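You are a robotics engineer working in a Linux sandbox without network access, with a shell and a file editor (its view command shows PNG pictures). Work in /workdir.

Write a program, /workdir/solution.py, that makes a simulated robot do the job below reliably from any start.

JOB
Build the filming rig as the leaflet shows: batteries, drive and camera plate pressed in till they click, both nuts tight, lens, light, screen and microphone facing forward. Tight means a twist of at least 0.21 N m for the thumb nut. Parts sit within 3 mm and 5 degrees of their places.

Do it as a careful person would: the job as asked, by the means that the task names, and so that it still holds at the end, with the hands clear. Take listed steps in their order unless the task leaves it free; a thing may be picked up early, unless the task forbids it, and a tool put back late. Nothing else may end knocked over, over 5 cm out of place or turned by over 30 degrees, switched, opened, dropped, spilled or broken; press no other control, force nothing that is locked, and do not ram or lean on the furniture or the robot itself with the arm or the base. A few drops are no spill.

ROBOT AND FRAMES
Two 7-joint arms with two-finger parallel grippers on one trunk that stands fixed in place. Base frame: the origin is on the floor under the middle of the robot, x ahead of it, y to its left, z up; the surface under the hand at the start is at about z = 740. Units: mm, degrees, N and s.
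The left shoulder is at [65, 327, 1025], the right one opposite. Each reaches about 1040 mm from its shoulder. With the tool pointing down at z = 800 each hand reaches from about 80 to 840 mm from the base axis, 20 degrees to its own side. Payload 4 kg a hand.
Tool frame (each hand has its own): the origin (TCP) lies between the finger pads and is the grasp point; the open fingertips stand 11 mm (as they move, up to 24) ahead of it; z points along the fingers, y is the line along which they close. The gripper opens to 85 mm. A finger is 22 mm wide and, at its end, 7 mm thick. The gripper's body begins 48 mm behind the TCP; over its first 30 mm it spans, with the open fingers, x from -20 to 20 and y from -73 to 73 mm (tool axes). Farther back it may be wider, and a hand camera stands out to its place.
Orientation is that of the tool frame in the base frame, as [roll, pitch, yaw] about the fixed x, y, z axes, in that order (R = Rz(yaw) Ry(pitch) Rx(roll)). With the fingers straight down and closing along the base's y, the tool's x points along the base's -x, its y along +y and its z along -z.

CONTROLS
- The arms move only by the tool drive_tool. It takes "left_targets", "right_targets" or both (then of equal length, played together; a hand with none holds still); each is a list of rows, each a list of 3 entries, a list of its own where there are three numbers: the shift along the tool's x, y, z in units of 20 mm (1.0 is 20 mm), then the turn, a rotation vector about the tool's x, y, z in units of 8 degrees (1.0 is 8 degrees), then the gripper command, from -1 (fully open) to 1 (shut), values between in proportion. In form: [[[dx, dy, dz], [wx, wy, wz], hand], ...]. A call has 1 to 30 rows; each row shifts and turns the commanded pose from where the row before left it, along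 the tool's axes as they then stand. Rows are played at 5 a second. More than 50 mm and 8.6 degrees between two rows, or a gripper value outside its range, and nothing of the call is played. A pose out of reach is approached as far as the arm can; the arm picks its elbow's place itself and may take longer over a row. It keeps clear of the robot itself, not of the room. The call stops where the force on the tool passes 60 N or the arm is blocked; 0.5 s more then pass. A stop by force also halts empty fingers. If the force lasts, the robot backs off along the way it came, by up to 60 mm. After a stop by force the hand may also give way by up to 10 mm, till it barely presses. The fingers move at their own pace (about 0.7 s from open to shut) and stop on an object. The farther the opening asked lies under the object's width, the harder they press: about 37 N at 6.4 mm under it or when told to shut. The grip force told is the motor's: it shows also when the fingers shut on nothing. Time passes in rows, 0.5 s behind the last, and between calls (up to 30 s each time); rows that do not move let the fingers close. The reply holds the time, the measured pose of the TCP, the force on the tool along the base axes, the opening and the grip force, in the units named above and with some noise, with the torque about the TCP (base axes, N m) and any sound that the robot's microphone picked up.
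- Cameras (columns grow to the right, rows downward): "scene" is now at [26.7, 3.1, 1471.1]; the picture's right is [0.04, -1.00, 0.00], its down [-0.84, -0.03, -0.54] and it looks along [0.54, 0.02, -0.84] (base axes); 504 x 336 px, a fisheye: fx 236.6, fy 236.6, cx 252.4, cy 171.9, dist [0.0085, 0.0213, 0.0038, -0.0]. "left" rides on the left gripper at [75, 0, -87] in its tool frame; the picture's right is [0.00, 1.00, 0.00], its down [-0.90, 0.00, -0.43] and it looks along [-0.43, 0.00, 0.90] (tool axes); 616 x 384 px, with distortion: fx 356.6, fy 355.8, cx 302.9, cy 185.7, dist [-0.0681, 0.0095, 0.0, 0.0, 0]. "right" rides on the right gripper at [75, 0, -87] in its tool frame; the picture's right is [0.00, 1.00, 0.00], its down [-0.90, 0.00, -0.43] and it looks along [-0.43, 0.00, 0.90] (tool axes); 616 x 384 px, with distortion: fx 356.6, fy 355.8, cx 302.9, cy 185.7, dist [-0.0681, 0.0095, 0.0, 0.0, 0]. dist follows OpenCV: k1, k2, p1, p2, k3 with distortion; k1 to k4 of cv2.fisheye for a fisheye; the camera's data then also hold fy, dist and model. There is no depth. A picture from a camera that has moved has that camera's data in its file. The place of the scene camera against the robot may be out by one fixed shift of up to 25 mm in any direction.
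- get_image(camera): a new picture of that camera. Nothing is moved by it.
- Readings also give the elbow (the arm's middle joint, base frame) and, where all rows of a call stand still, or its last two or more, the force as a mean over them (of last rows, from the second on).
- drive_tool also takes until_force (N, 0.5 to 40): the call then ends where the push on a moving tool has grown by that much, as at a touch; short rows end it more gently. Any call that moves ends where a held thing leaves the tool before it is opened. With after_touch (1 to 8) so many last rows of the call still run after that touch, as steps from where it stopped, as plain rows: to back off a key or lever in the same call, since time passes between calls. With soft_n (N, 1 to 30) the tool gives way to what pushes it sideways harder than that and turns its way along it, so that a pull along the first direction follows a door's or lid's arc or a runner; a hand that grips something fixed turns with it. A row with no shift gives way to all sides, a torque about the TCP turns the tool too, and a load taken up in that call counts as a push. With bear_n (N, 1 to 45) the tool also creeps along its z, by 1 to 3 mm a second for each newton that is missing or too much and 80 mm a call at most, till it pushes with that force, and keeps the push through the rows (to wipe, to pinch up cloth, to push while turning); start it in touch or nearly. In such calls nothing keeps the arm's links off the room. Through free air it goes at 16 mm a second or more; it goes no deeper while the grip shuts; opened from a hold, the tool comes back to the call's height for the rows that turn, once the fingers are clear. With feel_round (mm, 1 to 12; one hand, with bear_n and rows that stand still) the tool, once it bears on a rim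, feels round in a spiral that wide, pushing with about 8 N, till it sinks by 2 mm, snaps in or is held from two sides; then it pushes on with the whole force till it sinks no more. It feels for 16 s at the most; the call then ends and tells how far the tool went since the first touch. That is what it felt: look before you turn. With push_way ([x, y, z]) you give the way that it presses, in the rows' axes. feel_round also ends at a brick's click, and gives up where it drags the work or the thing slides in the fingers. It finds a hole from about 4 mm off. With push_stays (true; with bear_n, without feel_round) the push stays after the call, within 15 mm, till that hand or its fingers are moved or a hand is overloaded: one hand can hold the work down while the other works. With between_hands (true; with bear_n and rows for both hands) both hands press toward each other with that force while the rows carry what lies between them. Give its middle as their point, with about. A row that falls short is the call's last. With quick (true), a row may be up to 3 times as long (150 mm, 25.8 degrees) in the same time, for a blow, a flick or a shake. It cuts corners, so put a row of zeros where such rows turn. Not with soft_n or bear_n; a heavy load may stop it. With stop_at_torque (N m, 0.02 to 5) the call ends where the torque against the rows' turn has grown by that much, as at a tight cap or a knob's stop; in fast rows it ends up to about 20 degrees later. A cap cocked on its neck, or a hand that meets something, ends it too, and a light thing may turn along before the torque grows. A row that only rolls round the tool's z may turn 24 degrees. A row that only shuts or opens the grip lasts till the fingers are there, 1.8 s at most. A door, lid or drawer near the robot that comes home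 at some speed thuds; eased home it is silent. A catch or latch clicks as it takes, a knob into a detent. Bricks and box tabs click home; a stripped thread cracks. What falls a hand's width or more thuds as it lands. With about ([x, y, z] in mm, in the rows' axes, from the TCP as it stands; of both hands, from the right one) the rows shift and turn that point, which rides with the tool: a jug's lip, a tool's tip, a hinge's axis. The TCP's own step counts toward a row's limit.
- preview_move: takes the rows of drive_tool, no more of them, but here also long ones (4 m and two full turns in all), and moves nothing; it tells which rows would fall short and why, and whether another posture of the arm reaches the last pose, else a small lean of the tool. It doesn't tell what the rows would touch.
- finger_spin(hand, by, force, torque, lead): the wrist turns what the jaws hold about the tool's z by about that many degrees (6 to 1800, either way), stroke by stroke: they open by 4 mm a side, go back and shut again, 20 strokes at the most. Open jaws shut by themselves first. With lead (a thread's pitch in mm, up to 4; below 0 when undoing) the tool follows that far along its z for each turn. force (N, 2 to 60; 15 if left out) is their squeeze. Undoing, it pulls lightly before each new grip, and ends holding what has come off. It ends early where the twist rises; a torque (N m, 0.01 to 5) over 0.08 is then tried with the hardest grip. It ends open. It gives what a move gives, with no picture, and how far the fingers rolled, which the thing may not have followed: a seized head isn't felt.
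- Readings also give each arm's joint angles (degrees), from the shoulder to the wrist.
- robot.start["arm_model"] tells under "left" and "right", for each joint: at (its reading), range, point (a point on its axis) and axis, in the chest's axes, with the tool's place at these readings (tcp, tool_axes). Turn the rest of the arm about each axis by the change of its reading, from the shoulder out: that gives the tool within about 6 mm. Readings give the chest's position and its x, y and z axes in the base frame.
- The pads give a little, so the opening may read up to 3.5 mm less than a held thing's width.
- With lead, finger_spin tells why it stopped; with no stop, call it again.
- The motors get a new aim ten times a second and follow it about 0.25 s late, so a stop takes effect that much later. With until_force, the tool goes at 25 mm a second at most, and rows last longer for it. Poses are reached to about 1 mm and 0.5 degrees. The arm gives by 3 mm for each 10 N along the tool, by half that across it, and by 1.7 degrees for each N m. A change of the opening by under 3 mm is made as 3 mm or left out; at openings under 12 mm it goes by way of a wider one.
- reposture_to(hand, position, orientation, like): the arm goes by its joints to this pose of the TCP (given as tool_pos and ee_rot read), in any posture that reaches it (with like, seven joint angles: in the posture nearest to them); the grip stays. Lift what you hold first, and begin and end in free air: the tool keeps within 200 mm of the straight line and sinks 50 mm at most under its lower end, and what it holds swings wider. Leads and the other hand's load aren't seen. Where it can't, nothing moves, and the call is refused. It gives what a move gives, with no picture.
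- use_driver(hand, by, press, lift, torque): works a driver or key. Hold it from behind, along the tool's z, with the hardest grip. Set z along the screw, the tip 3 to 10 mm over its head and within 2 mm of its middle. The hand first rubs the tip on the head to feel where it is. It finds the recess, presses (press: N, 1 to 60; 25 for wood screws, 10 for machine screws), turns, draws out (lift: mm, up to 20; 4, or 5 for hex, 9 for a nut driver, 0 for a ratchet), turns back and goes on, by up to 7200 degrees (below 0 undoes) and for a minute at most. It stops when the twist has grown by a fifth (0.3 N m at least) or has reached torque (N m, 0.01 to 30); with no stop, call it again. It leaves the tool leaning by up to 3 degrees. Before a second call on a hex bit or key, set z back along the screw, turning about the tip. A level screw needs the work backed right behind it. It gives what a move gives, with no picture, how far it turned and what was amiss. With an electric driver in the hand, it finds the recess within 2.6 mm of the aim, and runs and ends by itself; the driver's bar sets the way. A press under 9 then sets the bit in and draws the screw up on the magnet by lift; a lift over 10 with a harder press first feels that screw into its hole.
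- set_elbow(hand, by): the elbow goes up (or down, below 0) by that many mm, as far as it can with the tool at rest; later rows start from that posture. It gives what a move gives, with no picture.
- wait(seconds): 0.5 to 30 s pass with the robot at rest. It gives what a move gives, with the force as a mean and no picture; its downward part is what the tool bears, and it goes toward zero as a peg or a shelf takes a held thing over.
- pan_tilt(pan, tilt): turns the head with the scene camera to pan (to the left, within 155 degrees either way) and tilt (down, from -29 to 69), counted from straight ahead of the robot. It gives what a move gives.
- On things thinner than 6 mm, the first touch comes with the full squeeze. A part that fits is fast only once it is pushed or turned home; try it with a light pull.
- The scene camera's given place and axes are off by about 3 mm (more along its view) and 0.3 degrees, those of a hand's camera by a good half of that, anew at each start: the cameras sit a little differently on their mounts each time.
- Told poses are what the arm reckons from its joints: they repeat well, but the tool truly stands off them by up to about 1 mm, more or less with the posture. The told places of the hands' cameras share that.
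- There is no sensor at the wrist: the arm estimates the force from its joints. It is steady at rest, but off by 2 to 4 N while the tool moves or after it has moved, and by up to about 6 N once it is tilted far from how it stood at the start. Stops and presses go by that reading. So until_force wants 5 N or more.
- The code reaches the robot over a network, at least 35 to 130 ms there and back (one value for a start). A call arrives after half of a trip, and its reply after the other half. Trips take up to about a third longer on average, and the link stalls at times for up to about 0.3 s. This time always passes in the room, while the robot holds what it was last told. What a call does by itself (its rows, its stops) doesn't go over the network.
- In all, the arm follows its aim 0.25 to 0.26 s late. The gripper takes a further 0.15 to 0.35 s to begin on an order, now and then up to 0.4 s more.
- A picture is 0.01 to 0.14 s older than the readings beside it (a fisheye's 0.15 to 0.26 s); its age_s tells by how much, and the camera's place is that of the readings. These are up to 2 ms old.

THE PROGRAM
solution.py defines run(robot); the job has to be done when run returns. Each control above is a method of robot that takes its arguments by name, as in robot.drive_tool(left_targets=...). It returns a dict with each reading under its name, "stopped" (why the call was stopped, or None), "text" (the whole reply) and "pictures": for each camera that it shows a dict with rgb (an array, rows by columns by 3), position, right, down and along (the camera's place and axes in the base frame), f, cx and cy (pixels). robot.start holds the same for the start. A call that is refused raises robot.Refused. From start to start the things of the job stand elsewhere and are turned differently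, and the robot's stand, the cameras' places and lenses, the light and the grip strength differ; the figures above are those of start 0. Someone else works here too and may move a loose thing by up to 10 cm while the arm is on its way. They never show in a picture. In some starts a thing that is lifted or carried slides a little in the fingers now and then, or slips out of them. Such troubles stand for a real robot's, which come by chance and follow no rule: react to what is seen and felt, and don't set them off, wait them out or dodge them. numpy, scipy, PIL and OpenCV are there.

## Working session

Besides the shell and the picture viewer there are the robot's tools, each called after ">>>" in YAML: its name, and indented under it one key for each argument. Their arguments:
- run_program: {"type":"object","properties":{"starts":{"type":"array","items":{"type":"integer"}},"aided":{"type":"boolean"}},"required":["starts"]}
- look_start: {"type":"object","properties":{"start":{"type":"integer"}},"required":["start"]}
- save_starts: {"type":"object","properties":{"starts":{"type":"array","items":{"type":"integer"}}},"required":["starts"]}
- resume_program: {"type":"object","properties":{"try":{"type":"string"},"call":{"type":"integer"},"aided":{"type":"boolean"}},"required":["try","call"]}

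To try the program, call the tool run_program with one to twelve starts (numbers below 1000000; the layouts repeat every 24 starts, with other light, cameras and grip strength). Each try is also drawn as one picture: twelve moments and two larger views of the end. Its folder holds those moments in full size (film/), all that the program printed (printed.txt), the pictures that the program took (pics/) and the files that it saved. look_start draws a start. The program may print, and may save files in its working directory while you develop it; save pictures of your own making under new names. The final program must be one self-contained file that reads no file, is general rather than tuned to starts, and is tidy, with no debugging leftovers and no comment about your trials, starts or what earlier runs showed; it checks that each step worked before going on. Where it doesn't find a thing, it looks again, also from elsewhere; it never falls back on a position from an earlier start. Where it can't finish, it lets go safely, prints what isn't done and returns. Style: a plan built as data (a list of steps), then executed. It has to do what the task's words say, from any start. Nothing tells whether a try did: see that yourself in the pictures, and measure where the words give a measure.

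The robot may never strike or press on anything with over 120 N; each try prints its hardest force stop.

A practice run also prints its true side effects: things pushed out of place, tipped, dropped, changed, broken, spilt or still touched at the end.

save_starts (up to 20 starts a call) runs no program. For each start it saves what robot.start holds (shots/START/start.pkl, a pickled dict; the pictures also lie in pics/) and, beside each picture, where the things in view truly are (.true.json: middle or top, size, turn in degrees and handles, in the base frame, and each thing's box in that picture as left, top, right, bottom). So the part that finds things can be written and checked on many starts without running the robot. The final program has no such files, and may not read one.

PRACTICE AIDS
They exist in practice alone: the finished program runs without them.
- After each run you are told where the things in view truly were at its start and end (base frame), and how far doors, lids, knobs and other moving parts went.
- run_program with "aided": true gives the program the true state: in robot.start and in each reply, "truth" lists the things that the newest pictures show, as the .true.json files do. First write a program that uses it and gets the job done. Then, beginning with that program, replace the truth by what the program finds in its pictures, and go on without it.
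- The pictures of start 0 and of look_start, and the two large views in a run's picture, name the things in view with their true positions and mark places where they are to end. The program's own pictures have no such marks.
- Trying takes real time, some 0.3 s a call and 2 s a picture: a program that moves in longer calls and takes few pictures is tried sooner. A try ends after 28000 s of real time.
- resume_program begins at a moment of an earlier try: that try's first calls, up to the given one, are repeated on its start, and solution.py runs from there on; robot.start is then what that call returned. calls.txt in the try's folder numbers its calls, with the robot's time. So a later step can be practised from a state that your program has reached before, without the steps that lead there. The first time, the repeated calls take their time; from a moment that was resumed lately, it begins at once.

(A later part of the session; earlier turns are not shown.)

View /workdir/runs/031_start272/film.png

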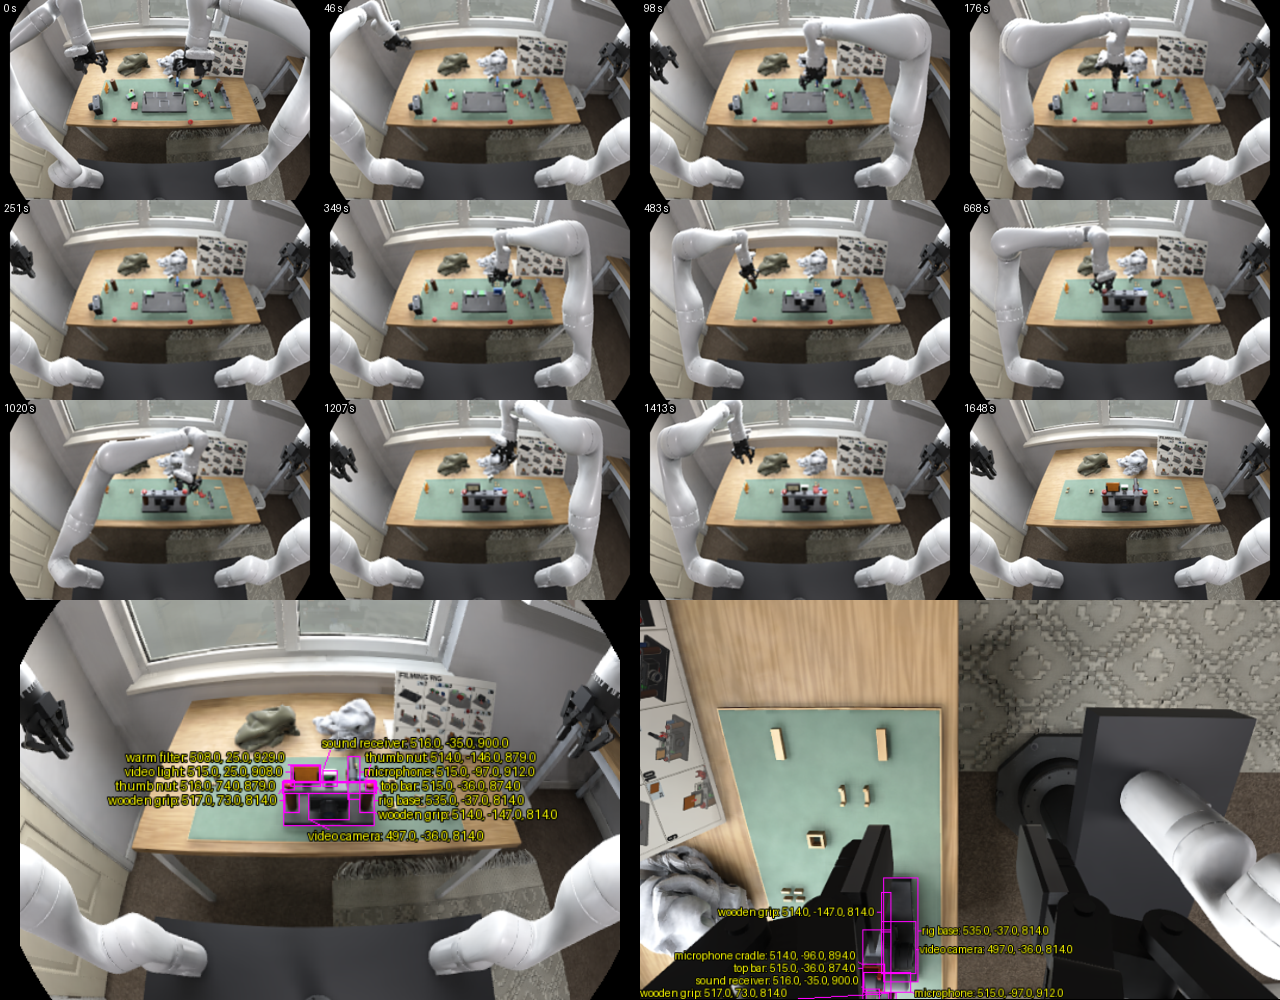

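>>> run_program:
  starts: [276,277,278,279,280,281,282,283,284,285,286,287]

```text
start 276: the program ran to its end; ended at 1504 s after 732 calls; force stops 0; side effects: none; picture: runs/032_start276/film.png
truly, at the start (base frame, mm): rig base middle [551.0, -64.0, 814.0], turned -92.0 degrees; wooden grip middle [719.0, 243.0, 798.0], turned -36.0 degrees; wooden grip middle [675.0, -395.0, 798.0], turned 85.0 degrees; video camera middle [462.0, 350.0, 784.0], turned -143.0 degrees; top bar middle [557.0, -537.0, 755.0], turned -179.0 degrees; video light middle [716.0, -304.0, 784.0], turned -124.0 degrees; warm filter middle [635.0, 306.0, 779.0], turned 1.0 degrees; sound receiver middle [588.0, 152.0, 776.0], turned -66.0 degrees; microphone cradle middle [412.0, -206.0, 770.0], turned -20.0 degrees; microphone middle [513.0, -383.0, 761.0], turned -171.0 degrees; rig battery middle [719.0, 29.0, 761.0], turned -38.0 degrees; thumb nut middle [423.0, -124.0, 755.0], turned 10.0 degrees; rig battery middle [726.0, 115.0, 761.0], turned 27.0 degrees; thumb nut middle [449.0, -369.0, 755.0], turned 92.0 degrees; video drive middle [690.0, -173.0, 778.0], turned 1.0 degrees; camera plate middle [414.0, 138.0, 758.0], turned 113.0 degrees
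truly, at the end (base frame, mm): rig base middle [551.0, -64.0, 814.0], turned -92.0 degrees; wooden grip middle [535.0, 46.0, 814.0], turned 142.0 degrees; wooden grip middle [527.0, -173.0, 814.0], turned -96.0 degrees; video camera middle [513.0, -62.0, 814.0], turned -92.0 degrees; top bar middle [530.0, -63.0, 874.0], turned -92.0 degrees; video light middle [532.0, -3.0, 908.0], turned -92.0 degrees; warm filter middle [525.0, -2.0, 929.0], turned -92.0 degrees; sound receiver middle [530.0, -63.0, 900.0], turned -93.0 degrees; microphone cradle middle [528.0, -123.0, 894.0], turned 88.0 degrees; microphone middle [529.0, -123.0, 912.0], turned -93.0 degrees; thumb nut middle [535.0, 47.0, 879.0], turned 37.0 degrees; rig battery middle [597.0, -51.0, 777.0], turned -92.0 degrees; thumb nut middle [526.0, -173.0, 879.0], turned 178.0 degrees
The rig is built.

start 277: the program ran to its end; ended at 1417 s after 646 calls; force stops 0; side effects: none; picture: runs/032_start277/film.png
truly, at the start (base frame, mm): rig base middle [487.0, 18.0, 814.0], turned -90.0 degrees; wooden grip middle [621.0, 211.0, 798.0], turned 143.0 degrees; wooden grip middle [494.0, -500.0, 790.0], turned -149.0 degrees; video camera middle [392.0, 339.0, 784.0], turned -9.0 degrees; top bar middle [525.0, -368.0, 766.0], turned 0.0 degrees; video light middle [632.0, -208.0, 784.0], turned 28.0 degrees; warm filter middle [589.0, 407.0, 779.0], turned 0.0 degrees; sound receiver middle [683.0, 176.0, 776.0], turned 105.0 degrees; microphone cradle middle [358.0, 61.0, 770.0], turned -131.0 degrees; microphone middle [365.0, -228.0, 761.0], turned 22.0 degrees; rig battery middle [650.0, 308.0, 761.0], turned 77.0 degrees; thumb nut middle [497.0, 315.0, 755.0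], turned 25.0 degrees; rig battery middle [600.0, 25.0, 761.0], turned -96.0 degrees; thumb nut middle [614.0, -141.0, 755.0], turned 172.0 degrees; video drive middle [637.0, -73.0, 778.0], turned 0.0 degrees; camera plate middle [367.0, 238.0, 758.0], turned -118.0 degrees
truly, at the end (base frame, mm): rig base middle [488.0, 17.0, 814.0], turned -90.0 degrees; wooden grip middle [468.0, 127.0, 814.0], turned 176.0 degrees; wooden grip middle [466.0, -93.0, 814.0], turned -164.0 degrees; video camera middle [450.0, 17.0, 814.0], turned -90.0 degrees; top bar middle [467.0, 17.0, 874.0], turned 90.0 degrees; video light middle [466.0, 77.0, 908.0], turned -90.0 degrees; warm filter middle [459.0, 77.0, 929.0], turned -90.0 degrees; sound receiver middle [467.0, 17.0, 900.0], turned -91.0 degrees; microphone cradle middle [467.0, -43.0, 894.0], turned 90.0 degrees; microphone middle [466.0, -43.0, 912.0], turned -90.0 degrees; rig battery middle [534.0, 112.0, 777.0], turned -90.0 degrees; thumb nut middle [468.0, 127.0, 879.0], turned 103.0 degrees; rig battery middle [534.0, 32.0, 777.0], turned -90.0 degrees; thumb nut middle [467.0, -93.0, 879.0], turned -160.0 degrees
The rig is built.

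start 278: the program ran to its end; ended at 1833 s after 883 calls; force stops 0; side effects: none; picture: runs/032_start278/film.png
truly, at the start (base frame, mm): rig base middle [585.0, -90.0, 814.0], turned -90.0 degrees; wooden grip middle [756.0, 154.0, 798.0], turned -24.0 degrees; wooden grip middle [744.0, -263.0, 798.0], turned -33.0 degrees; video camera middle [558.0, 299.0, 784.0], turned 92.0 degrees; top bar middle [625.0, -475.0, 766.0], turned 0.0 degrees; video light middle [778.0, -416.0, 784.0], turned 28.0 degrees; warm filter middle [685.0, 300.0, 779.0], turned 0.0 degrees; sound receiver middle [633.0, 108.0, 776.0], turned -25.0 degrees; microphone cradle middle [472.0, -233.0, 770.0], turned 156.0 degrees; microphone middle [572.0, -343.0, 761.0], turned -89.0 degrees; rig battery middle [697.0, 235.0, 761.0], turned -96.0 degrees; thumb nut middle [528.0, 115.0, 755.0], turned 38.0 degrees; rig battery middle [770.0, -77.0, 761.0], turned 46.0 degrees; thumb nut middle [445.0, -351.0, 752.0], turned 179.0 degrees; video drive middle [735.0, -180.0, 778.0], turned 0.0 degrees; camera plate middle [460.0, 206.0, 758.0], turned 37.0 degrees
truly, at the end (base frame, mm): rig base middle [586.0, -90.0, 814.0], turned -90.0 degrees; wooden grip middle [566.0, 20.0, 814.0], turned -53.0 degrees; wooden grip middle [566.0, -199.0, 814.0], turned 135.0 degrees; video camera middle [548.0, -90.0, 814.0], turned -90.0 degrees; top bar middle [566.0, -89.0, 874.0], turned 90.0 degrees; video light middle [565.0, -29.0, 908.0], turned -90.0 degrees; warm filter middle [558.0, -30.0, 929.0], turned -90.0 degrees; sound receiver middle [565.0, -90.0, 900.0], turned -91.0 degrees; microphone middle [565.0, -149.0, 912.0], turned -91.0 degrees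; thumb nut middle [566.0, 20.0, 879.0], turned 103.0 degrees; rig battery middle [632.0, -75.0, 778.0], turned 90.0 degrees; thumb nut middle [565.0, -200.0, 879.0], turned 5.0 degrees; video drive middle [635.0, -175.0, 794.0], turned -90.0 degrees
press in the camera plate: stopped in row 5 (left hand): the held thing left the tool; the commanded pose is now the measured one
set the camera on its plate: stopped in row 4 (left hand): the held thing left the tool; the commanded pose is now the measured one
slide the filter into the light: stopped (left hand): the held thing left the tool; the commanded pose is now the measured one
The rig is built.

start 279: the program ran to its end; ended at 2209 s after 1028 calls; force stops 0; side effects: none; picture: runs/032_start279/film.png
truly, at the start (base frame, mm): rig base middle [554.0, -73.0, 814.0], turned 92.0 degrees; wooden grip middle [752.0, 159.0, 798.0], turned 95.0 degrees; wooden grip middle [792.0, -317.0, 798.0], turned -164.0 degrees; video camera middle [528.0, 216.0, 784.0], turned 11.0 degrees; top bar middle [635.0, -483.0, 766.0], turned 1.0 degrees; video light middle [716.0, -359.0, 784.0], turned -64.0 degrees; warm filter middle [688.0, 292.0, 779.0], turned 1.0 degrees; sound receiver middle [790.0, 107.0, 776.0], turned 24.0 degrees; microphone cradle middle [472.0, -410.0, 770.0], turned 45.0 degrees; microphone middle [605.0, -398.0, 766.0], turned -89.0 degrees; rig battery middle [767.0, 250.0, 761.0], turned 48.0 degrees; thumb nut middle [487.0, 306.0, 755.0], turned 121.0 degrees; rig battery middle [672.0, -2.0, 761.0], turned 60.0 degrees; thumb nut middle [465.0, -339.0, 755.0], turned 59.0 degrees; video drive middle [743.0, -187.0, 778.0], turned 1.0 degrees; camera plate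 middle [461.0, 113.0, 758.0], turned 112.0 degrees
truly, at the end (base frame, mm): rig base middle [555.0, -73.0, 814.0], turned 91.0 degrees; wooden grip middle [572.0, 38.0, 814.0], turned 51.0 degrees; wooden grip middle [577.0, -182.0, 814.0], turned -43.0 degrees; video camera middle [593.0, -71.0, 814.0], turned 91.0 degrees; top bar middle [575.0, -73.0, 874.0], turned 91.0 degrees; video light middle [576.0, -133.0, 908.0], turned 91.0 degrees; warm filter middle [583.0, -133.0, 929.0], turned 91.0 degrees; sound receiver middle [574.0, -74.0, 900.0], turned 91.0 degrees; microphone cradle middle [574.0, -13.0, 894.0], turned 91.0 degrees; microphone middle [573.0, -13.0, 912.0], turned 91.0 degrees; rig battery middle [509.0, -89.0, 777.0], turned 91.0 degrees; thumb nut middle [572.0, 38.0, 879.0], turned -172.0 degrees; rig battery middle [511.0, -169.0, 777.0], turned -89.0 degrees; thumb nut middle [577.0, -182.0, 879.0], turned -151.0 degrees; video drive middle [503.0, 11.0, 794.0], turned 91.0 degrees
press in the right battery: stopped (left hand): the held thing left the tool; the commanded pose is now the measured one
stand the light in its shoe: stopped in row 5 (right hand): the held thing left the tool; the commanded pose is now the measured one
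slide the filter into the light: stopped (left hand): the held thing left the tool; the commanded pose is now the measured one
slide the filter into the light: the fingers did not close on the filter
The rig is built.

start 280: the program ran to its end; ended at 1678 s after 856 calls; force stops 0; side effects: none; picture: runs/032_start280/film.png
truly, at the start (base frame, mm): rig base middle [535.0, -90.0, 814.0], turned -90.0 degrees; wooden grip middle [649.0, 180.0, 798.0], turned 140.0 degrees; wooden grip middle [742.0, -437.0, 798.0], turned -118.0 degrees; video camera middle [485.0, 259.0, 784.0], turned 36.0 degrees; top bar middle [602.0, -535.0, 758.0], turned -57.0 degrees; video light middle [635.0, -280.0, 784.0], turned 75.0 degrees; warm filter middle [635.0, 300.0, 779.0], turned 0.0 degrees; sound receiver middle [595.0, 157.0, 776.0], turned -179.0 degrees; microphone cradle middle [448.0, -465.0, 770.0], turned 120.0 degrees; microphone middle [546.0, -390.0, 766.0], turned -90.0 degrees; rig battery middle [723.0, -130.0, 761.0], turned -20.0 degrees; thumb nut middle [406.0, -28.0, 755.0], turned -104.0 degrees; rig battery middle [708.0, 61.0, 761.0], turned 62.0 degrees; thumb nut middle [398.0, -376.0, 752.0], turned 30.0 degrees; video drive middle [685.0, -180.0, 778.0], turned 0.0 degrees; camera plate middle [530.0, 101.0, 758.0], turned -179.0 degrees
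truly, at the end (base frame, mm): rig base middle [535.0, -90.0, 814.0], turned -90.0 degrees; wooden grip middle [649.0, 180.0, 798.0], turned 140.0 degrees; wooden grip middle [742.0, -437.0, 798.0], turned -118.0 degrees; video camera middle [485.0, 259.0, 784.0], turned 36.0 degrees; top bar middle [602.0, -535.0, 758.0], turned -57.0 degrees; video light middle [635.0, -280.0, 784.0], turned 75.0 degrees; warm filter middle [635.0, 300.0, 779.0], turned 0.0 degrees; sound receiver middle [595.0, 157.0, 776.0], turned -179.0 degrees; microphone cradle middle [448.0, -465.0, 770.0], turned 120.0 degrees; microphone middle [546.0, -390.0, 766.0], turned -90.0 degrees; rig battery middle [711.0, -134.0, 761.0], turned -20.0 degrees; thumb nut middle [406.0, -28.0, 755.0], turned -104.0 degrees; rig battery middle [581.0, 5.0, 777.0], turned 90.0 degrees; thumb nut middle [398.0, -376.0, 752.0], turned 30.0 degrees; video drive middle [685.0, -180.0, 778.0], turned 0.0 degrees; camera plate middle [530.0, 101.0, 758.0], turned -179.0 degrees
press in the left battery: no battery is in sight
press in the right battery: the battery is not where it was
press in the right battery: the battery is out of reach
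press in the right battery: stopped in row 7 (right hand): the held thing left the tool; the commanded pose is now the measured one
press in the right battery: the battery is not where it was
press in the right battery: the battery is not where it was
press in the right battery: the battery is not where it was
press in the right battery: the battery is not where it was
press in the right battery: the battery is not where it was
press in the right battery: the battery is not where it was
press in the right battery: the battery is not where it was
press in the right battery: the battery is not where it was
press in the right battery: the battery is not where it was
press in the right battery: the battery is not where it was
Not done: press in the right battery; press in the drive; press in the camera plate; set the camera on its plate; slide the left grip on; slide the right grip on; lay the top bar on; tighten the left thumb nut; tighten the right thumb nut; stand the light in its shoe; stand the receiver in its shoe; stand the cradle in its shoe; slide the filter into the light; lay the microphone in its cradle

start 281: the program ran to its end; ended at 1576 s after 711 calls; force stops 0; side effects: none; picture: runs/032_start281/film.png
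truly, at the start (base frame, mm): rig base middle [435.0, -40.0, 814.0], turned -90.0 degrees; wooden grip middle [584.0, 303.0, 798.0], turned -35.0 degrees; wooden grip middle [554.0, -335.0, 798.0], turned 62.0 degrees; video camera middle [430.0, 349.0, 784.0], turned 79.0 degrees; top bar middle [475.0, -425.0, 766.0], turned 0.0 degrees; video light middle [617.0, -284.0, 784.0], turned -88.0 degrees; warm filter middle [535.0, 350.0, 779.0], turned 0.0 degrees; sound receiver middle [591.0, 50.0, 776.0], turned -130.0 degrees; microphone cradle middle [313.0, -59.0, 770.0], turned 76.0 degrees; microphone middle [381.0, -339.0, 761.0], turned -125.0 degrees; rig battery middle [593.0, 155.0, 761.0], turned -27.0 degrees; thumb nut middle [306.0, 155.0, 755.0], turned -114.0 degrees; rig battery middle [599.0, -50.0, 761.0], turned -145.0 degrees; thumb nut middle [330.0, -139.0, 755.0], turned 73.0 degrees; video drive middle [585.0, -130.0, 778.0], turned 0.0 degrees; camera plate middle [461.0, 223.0, 758.0], turned 146.0 degrees
truly, at the end (base frame, mm): rig base middle [436.0, -40.0, 814.0], turned -90.0 degrees; wooden grip middle [416.0, 70.0, 814.0], turned 39.0 degrees; wooden grip middle [415.0, -150.0, 814.0], turned 151.0 degrees; video camera middle [398.0, -41.0, 814.0], turned -90.0 degrees; top bar middle [416.0, -41.0, 874.0], turned 90.0 degrees; video light middle [415.0, 19.0, 908.0], turned -90.0 degrees; warm filter middle [408.0, 19.0, 929.0], turned -90.0 degrees; sound receiver middle [416.0, -41.0, 900.0], turned -90.0 degrees; microphone cradle middle [416.0, -101.0, 894.0], turned -90.0 degrees; microphone middle [418.0, -100.0, 912.0], turned -90.0 degrees; rig battery middle [482.0, 55.0, 777.0], turned 90.0 degrees; thumb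 nut middle [416.0, 70.0, 879.0], turned -55.0 degrees; rig battery middle [482.0, -25.0, 777.0], turned -90.0 degrees; thumb nut middle [415.0, -150.0, 879.0], turned 23.0 degrees; video drive middle [485.0, -125.0, 794.0], turned -90.0 degrees
press in the left battery: the battery is not where it was
The rig is built.

start 282: the program ran to its end; ended at 1854 s after 852 calls; force stops 0; side effects: none; picture: runs/032_start282/film.png
truly, at the start (base frame, mm): rig base middle [481.0, 67.0, 814.0], turned -89.0 degrees; wooden grip middle [675.0, 387.0, 798.0], turned -98.0 degrees; wooden grip middle [602.0, -215.0, 798.0], turned 2.0 degrees; video camera middle [410.0, 457.0, 784.0], turned 91.0 degrees; top bar middle [466.0, -358.0, 763.0], turned 2.0 degrees; video light middle [627.0, -112.0, 784.0], turned 90.0 degrees; warm filter middle [571.0, 460.0, 779.0], turned 1.0 degrees; sound receiver middle [595.0, 366.0, 776.0], turned -96.0 degrees; microphone cradle middle [403.0, -164.0, 770.0], turned 3.0 degrees; microphone middle [498.0, -232.0, 766.0], turned -89.0 degrees; rig battery middle [674.0, 303.0, 761.0], turned -112.0 degrees; thumb nut middle [419.0, 237.0, 755.0], turned 27.0 degrees; rig battery middle [685.0, -71.0, 761.0], turned -93.0 degrees; thumb nut middle [344.0, 196.0, 754.0], turned 63.0 degrees; video drive middle [633.0, -19.0, 778.0], turned 1.0 degrees; camera plate middle [457.0, 319.0, 758.0], turned -112.0 degrees
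truly, at the end (base frame, mm): rig base middle [481.0, 67.0, 814.0], turned -89.0 degrees; wooden grip middle [458.0, 177.0, 814.0], turned 115.0 degrees; wooden grip middle [464.0, -43.0, 814.0], turned 135.0 degrees; video camera middle [444.0, 66.0, 814.0], turned -89.0 degrees; top bar middle [460.0, 68.0, 874.0], turned -89.0 degrees; video light middle [458.0, 128.0, 908.0], turned -89.0 degrees; warm filter middle [451.0, 128.0, 929.0], turned -89.0 degrees; sound receiver middle [460.0, 67.0, 900.0], turned -89.0 degrees; microphone cradle middle [462.0, 8.0, 894.0], turned 91.0 degrees; microphone middle [463.0, 8.0, 912.0], turned -89.0 degrees; rig battery middle [525.0, 164.0, 777.0], turned -89.0 degrees; thumb nut middle [458.0, 177.0, 879.0], turned -108.0 degrees; rig battery middle [527.0, 84.0, 777.0], turned 91.0 degrees; thumb nut middle [464.0, -43.0, 879.0], turned 149.0 degrees; video drive middle [533.0, -16.0, 794.0], turned 91.0 degrees
press in the right battery: stopped in row 5 (right hand): the held thing left the tool; the commanded pose is now the measured one
press in the right battery: the battery did not come up in the fingers
The rig is built.

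start 283: the program ran to its end; ended at 1610 s after 788 calls; force stops 0; side effects: none; picture: runs/032_start283/film.png
truly, at the start (base frame, mm): rig base middle [586.0, -80.0, 814.0], turned -90.0 degrees; wooden grip middle [773.0, 225.0, 798.0], turned 84.0 degrees; wooden grip middle [729.0, -335.0, 798.0], turned -44.0 degrees; video camera middle [574.0, 273.0, 784.0], turned -111.0 degrees; top bar middle [629.0, -512.0, 761.0], turned -139.0 degrees; video light middle [725.0, -252.0, 784.0], turned 133.0 degrees; warm filter middle [684.0, 311.0, 779.0], turned 0.0 degrees; sound receiver middle [687.0, 176.0, 776.0], turned 178.0 degrees; microphone cradle middle [462.0, -230.0, 770.0], turned 176.0 degrees; microphone middle [597.0, -380.0, 766.0], turned -90.0 degrees; rig battery middle [711.0, -29.0, 761.0], turned 14.0 degrees; thumb nut middle [484.0, 166.0, 755.0], turned -59.0 degrees; rig battery middle [706.0, -97.0, 761.0], turned 162.0 degrees; thumb nut middle [445.0, 18.0, 752.0], turned -163.0 degrees; video drive middle [736.0, -169.0, 778.0], turned 0.0 degrees; camera plate middle [568.0, 110.0, 758.0], turned 118.0 degrees
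truly, at the end (base frame, mm): rig base middle [586.0, -80.0, 814.0], turned -90.0 degrees; wooden grip middle [566.0, 30.0, 814.0], turned -37.0 degrees; wooden grip middle [567.0, -189.0, 814.0], turned -44.0 degrees; video camera middle [549.0, -79.0, 814.0], turned -90.0 degrees; top bar middle [566.0, -80.0, 874.0], turned -90.0 degrees; video light middle [564.0, -21.0, 908.0], turned -89.0 degrees; warm filter middle [557.0, -21.0, 929.0], turned -89.0 degrees; sound receiver middle [566.0, -80.0, 900.0], turned -90.0 degrees; microphone middle [565.0, -141.0, 912.0], turned -90.0 degrees; thumb nut middle [565.0, 30.0, 879.0], turned -165.0 degrees; rig battery middle [632.0, -64.0, 777.0], turned -90.0 degrees; thumb nut middle [566.0, -190.0, 879.0], turned -61.0 degrees; video drive middle [636.0, -164.0, 794.0], turned -90.0 degrees
tighten the left thumb nut: stopped (left hand): the held thing left the tool; the commanded pose is now the measured one
stand the receiver in its shoe: stopped (left hand): the held thing left the tool; the commanded pose is now the measured one
The rig is built.

start 284: the program ran to its end; ended at 1453 s after 661 calls; force stops 0; side effects: none; picture: runs/032_start284/film.png
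truly, at the start (base frame, mm): rig base middle [380.0, -28.0, 814.0], turned -91.0 degrees; wooden grip middle [585.0, 1.0, 798.0], turned -139.0 degrees; wooden grip middle [552.0, -373.0, 798.0], turned 96.0 degrees; video camera middle [358.0, 323.0, 784.0], turned -97.0 degrees; top bar middle [448.0, -475.0, 759.0], turned -12.0 degrees; video light middle [573.0, -264.0, 784.0], turned -120.0 degrees; warm filter middle [484.0, 361.0, 779.0], turned -1.0 degrees; sound receiver middle [537.0, 226.0, 776.0], turned -113.0 degrees; microphone cradle middle [389.0, -210.0, 770.0], turned -81.0 degrees; microphone middle [288.0, -340.0, 761.0], turned -78.0 degrees; rig battery middle [461.0, 272.0, 761.0], turned 53.0 degrees; thumb nut middle [267.0, 276.0, 755.0], turned -140.0 degrees; rig battery middle [531.0, 76.0, 761.0], turned 165.0 degrees; thumb nut middle [258.0, -16.0, 755.0], turned 48.0 degrees; video drive middle [529.0, -120.0, 778.0], turned -1.0 degrees; camera plate middle [384.0, 221.0, 758.0], turned 33.0 degrees
truly, at the end (base frame, mm): rig base middle [380.0, -28.0, 814.0], turned -91.0 degrees; wooden grip middle [361.0, 82.0, 814.0], turned -35.0 degrees; wooden grip middle [359.0, -138.0, 814.0], turned -116.0 degrees; video camera middle [343.0, -27.0, 814.0], turned -91.0 degrees; top bar middle [361.0, -29.0, 874.0], turned 89.0 degrees; video light middle [361.0, 31.0, 908.0], turned -91.0 degrees; warm filter middle [354.0, 31.0, 929.0], turned -91.0 degrees; sound receiver middle [360.0, -29.0, 900.0], turned -91.0 degrees; microphone cradle middle [360.0, -89.0, 894.0], turned -91.0 degrees; microphone middle [361.0, -89.0, 912.0], turned -91.0 degrees; rig battery middle [427.0, 66.0, 777.0], turned -91.0 degrees; thumb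 nut middle [362.0, 82.0, 879.0], turned -27.0 degrees; rig battery middle [426.0, -14.0, 777.0], turned 89.0 degrees; thumb nut middle [359.0, -138.0, 879.0], turned 9.0 degrees; video drive middle [429.0, -114.0, 794.0], turned 89.0 degrees
The rig is built.

start 285: the program ran to its end; ended at 1408 s after 648 calls; force stops 0; side effects: none; picture: runs/032_start285/film.png
truly, at the start (base frame, mm): rig base middle [413.0, -124.0, 814.0], turned 59.0 degrees; wooden grip middle [619.0, -14.0, 798.0], turned -43.0 degrees; wooden grip middle [639.0, -316.0, 798.0], turned -61.0 degrees; video camera middle [332.0, 293.0, 784.0], turned -107.0 degrees; top bar middle [419.0, -515.0, 766.0], turned -167.0 degrees; video light middle [589.0, -379.0, 784.0], turned -87.0 degrees; warm filter middle [531.0, 275.0, 779.0], turned 1.0 degrees; sound receiver middle [516.0, 134.0, 776.0], turned -44.0 degrees; microphone cradle middle [459.0, -333.0, 770.0], turned -40.0 degrees; microphone middle [452.0, -417.0, 766.0], turned -89.0 degrees; rig battery middle [608.0, 95.0, 761.0], turned -25.0 degrees; thumb nut middle [358.0, 119.0, 755.0], turned 104.0 degrees; rig battery middle [591.0, -103.0, 761.0], turned 74.0 degrees; thumb nut middle [343.0, -393.0, 755.0], turned 38.0 degrees; video drive middle [588.0, -205.0, 778.0], turned 1.0 degrees; camera plate middle [438.0, 104.0, 758.0], turned 9.0 degrees
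truly, at the end (base frame, mm): rig base middle [413.0, -124.0, 814.0], turned 59.0 degrees; wooden grip middle [488.0, -41.0, 814.0], turned 120.0 degrees; wooden grip middle [372.0, -228.0, 814.0], turned 103.0 degrees; video camera middle [445.0, -144.0, 814.0], turned 58.0 degrees; top bar middle [430.0, -135.0, 874.0], turned -121.0 degrees; video light middle [399.0, -186.0, 908.0], turned 58.0 degrees; warm filter middle [405.0, -189.0, 929.0], turned -122.0 degrees; sound receiver middle [430.0, -134.0, 900.0], turned 59.0 degrees; microphone cradle middle [461.0, -83.0, 894.0], turned 59.0 degrees; microphone middle [461.0, -83.0, 912.0], turned 59.0 degrees; rig battery middle [366.0, -113.0, 777.0], turned -121.0 degrees; thumb nut middle [488.0, -41.0, 879.0], turned 176.0 degrees; rig battery middle [324.0, -181.0, 777.0], turned -121.0 degrees; thumb nut middle [373.0, -228.0, 879.0], turned 136.0 degrees; video drive middle [415.0, -26.0, 794.0], turned -122.0 degrees
The rig is built.

start 286: the program ran to its end; ended at 1607 s after 736 calls; force stops 0; side effects: none; picture: runs/032_start286/film.png
truly, at the start (base frame, mm): rig base middle [485.0, 10.0, 814.0], turned -90.0 degrees; wooden grip middle [666.0, 355.0, 798.0], turned 127.0 degrees; wooden grip middle [579.0, -290.0, 798.0], turned -20.0 degrees; video camera middle [424.0, 434.0, 784.0], turned 138.0 degrees; top bar middle [525.0, -375.0, 766.0], turned 0.0 degrees; video light middle [667.0, -240.0, 784.0], turned 173.0 degrees; warm filter middle [585.0, 400.0, 779.0], turned 0.0 degrees; sound receiver middle [588.0, 290.0, 776.0], turned -179.0 degrees; microphone cradle middle [550.0, -452.0, 757.0], turned 174.0 degrees; microphone middle [483.0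, -226.0, 761.0], turned 138.0 degrees; rig battery middle [635.0, 167.0, 761.0], turned -27.0 degrees; thumb nut middle [345.0, -21.0, 752.0], turned 5.0 degrees; rig battery middle [605.0, 48.0, 761.0], turned 44.0 degrees; thumb nut middle [389.0, -167.0, 755.0], turned 30.0 degrees; video drive middle [635.0, -80.0, 778.0], turned 0.0 degrees; camera plate middle [460.0, 307.0, 758.0], turned 58.0 degrees
truly, at the end (base frame, mm): rig base middle [486.0, 10.0, 814.0], turned -90.0 degrees; wooden grip middle [466.0, 120.0, 814.0], turned -26.0 degrees; wooden grip middle [466.0, -100.0, 814.0], turned -3.0 degrees; video camera middle [448.0, 10.0, 814.0], turned -90.0 degrees; top bar middle [466.0, 10.0, 874.0], turned 90.0 degrees; video light middle [464.0, 70.0, 908.0], turned -90.0 degrees; warm filter middle [457.0, 70.0, 929.0], turned -90.0 degrees; sound receiver middle [466.0, 11.0, 900.0], turned -90.0 degrees; microphone cradle middle [466.0, -50.0, 894.0], turned 90.0 degrees; microphone middle [467.0, -50.0, 912.0], turned -90.0 degrees; rig battery middle [532.0, 105.0, 777.0], turned 90.0 degrees; thumb nut middle [465.0, 120.0, 879.0], turned 61.0 degrees; rig battery middle [532.0, 25.0, 777.0], turned 90.0 degrees; thumb nut middle [466.0, -100.0, 879.0], turned 146.0 degrees; video drive middle [536.0, -75.0, 794.0], turned -90.0 degrees
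press in the right battery: the fingers did not close on the battery
The rig is built.

start 287: the program ran to its end; ended at 1566 s after 710 calls; force stops 0; side effects: none; picture: runs/032_start287/film.png
truly, at the start (base frame, mm): rig base middle [591.0, 44.0, 814.0], turned -91.0 degrees; wooden grip middle [796.0, 95.0, 798.0], turned 98.0 degrees; wooden grip middle [761.0, -151.0, 798.0], turned 133.0 degrees; video camera middle [505.0, 424.0, 784.0], turned 46.0 degrees; top bar middle [634.0, -389.0, 761.0], turned 150.0 degrees; video light middle [772.0, -246.0, 784.0], turned 107.0 degrees; warm filter middle [695.0, 432.0, 779.0], turned -1.0 degrees; sound receiver middle [740.0, 391.0, 776.0], turned -31.0 degrees; microphone cradle middle [633.0, -132.0, 770.0], turned -99.0 degrees; microphone middle [599.0, -257.0, 766.0], turned -91.0 degrees; rig battery middle [772.0, 38.0, 761.0], turned -179.0 degrees; thumb nut middle [454.0, 300.0, 752.0], turned 111.0 degrees; rig battery middle [651.0, 379.0, 761.0], turned -81.0 degrees; thumb nut middle [475.0, 136.0, 755.0], turned 95.0 degrees; video drive middle [740.0, -48.0, 778.0], turned -1.0 degrees; camera plate middle [467.0, 198.0, 758.0], turned 10.0 degrees
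truly, at the end (base frame, mm): rig base middle [591.0, 43.0, 814.0], turned -91.0 degrees; wooden grip middle [570.0, -67.0, 814.0], turned 8.0 degrees; wooden grip middle [573.0, 153.0, 814.0], turned 146.0 degrees; video camera middle [554.0, 43.0, 814.0], turned -91.0 degrees; top bar middle [571.0, 44.0, 874.0], turned -91.0 degrees; video light middle [571.0, 104.0, 908.0], turned -90.0 degrees; warm filter middle [564.0, 104.0, 929.0], turned -90.0 degrees; sound receiver middle [571.0, 44.0, 900.0], turned -91.0 degrees; microphone middle [570.0, -16.0, 912.0], turned -91.0 degrees; rig battery middle [638.0, 58.0, 777.0], turned 89.0 degrees; thumb nut middle [570.0, -67.0, 879.0], turned -133.0 degrees; thumb nut middle [573.0, 153.0, 879.0], turned -42.0 degrees
The rig is built.
```

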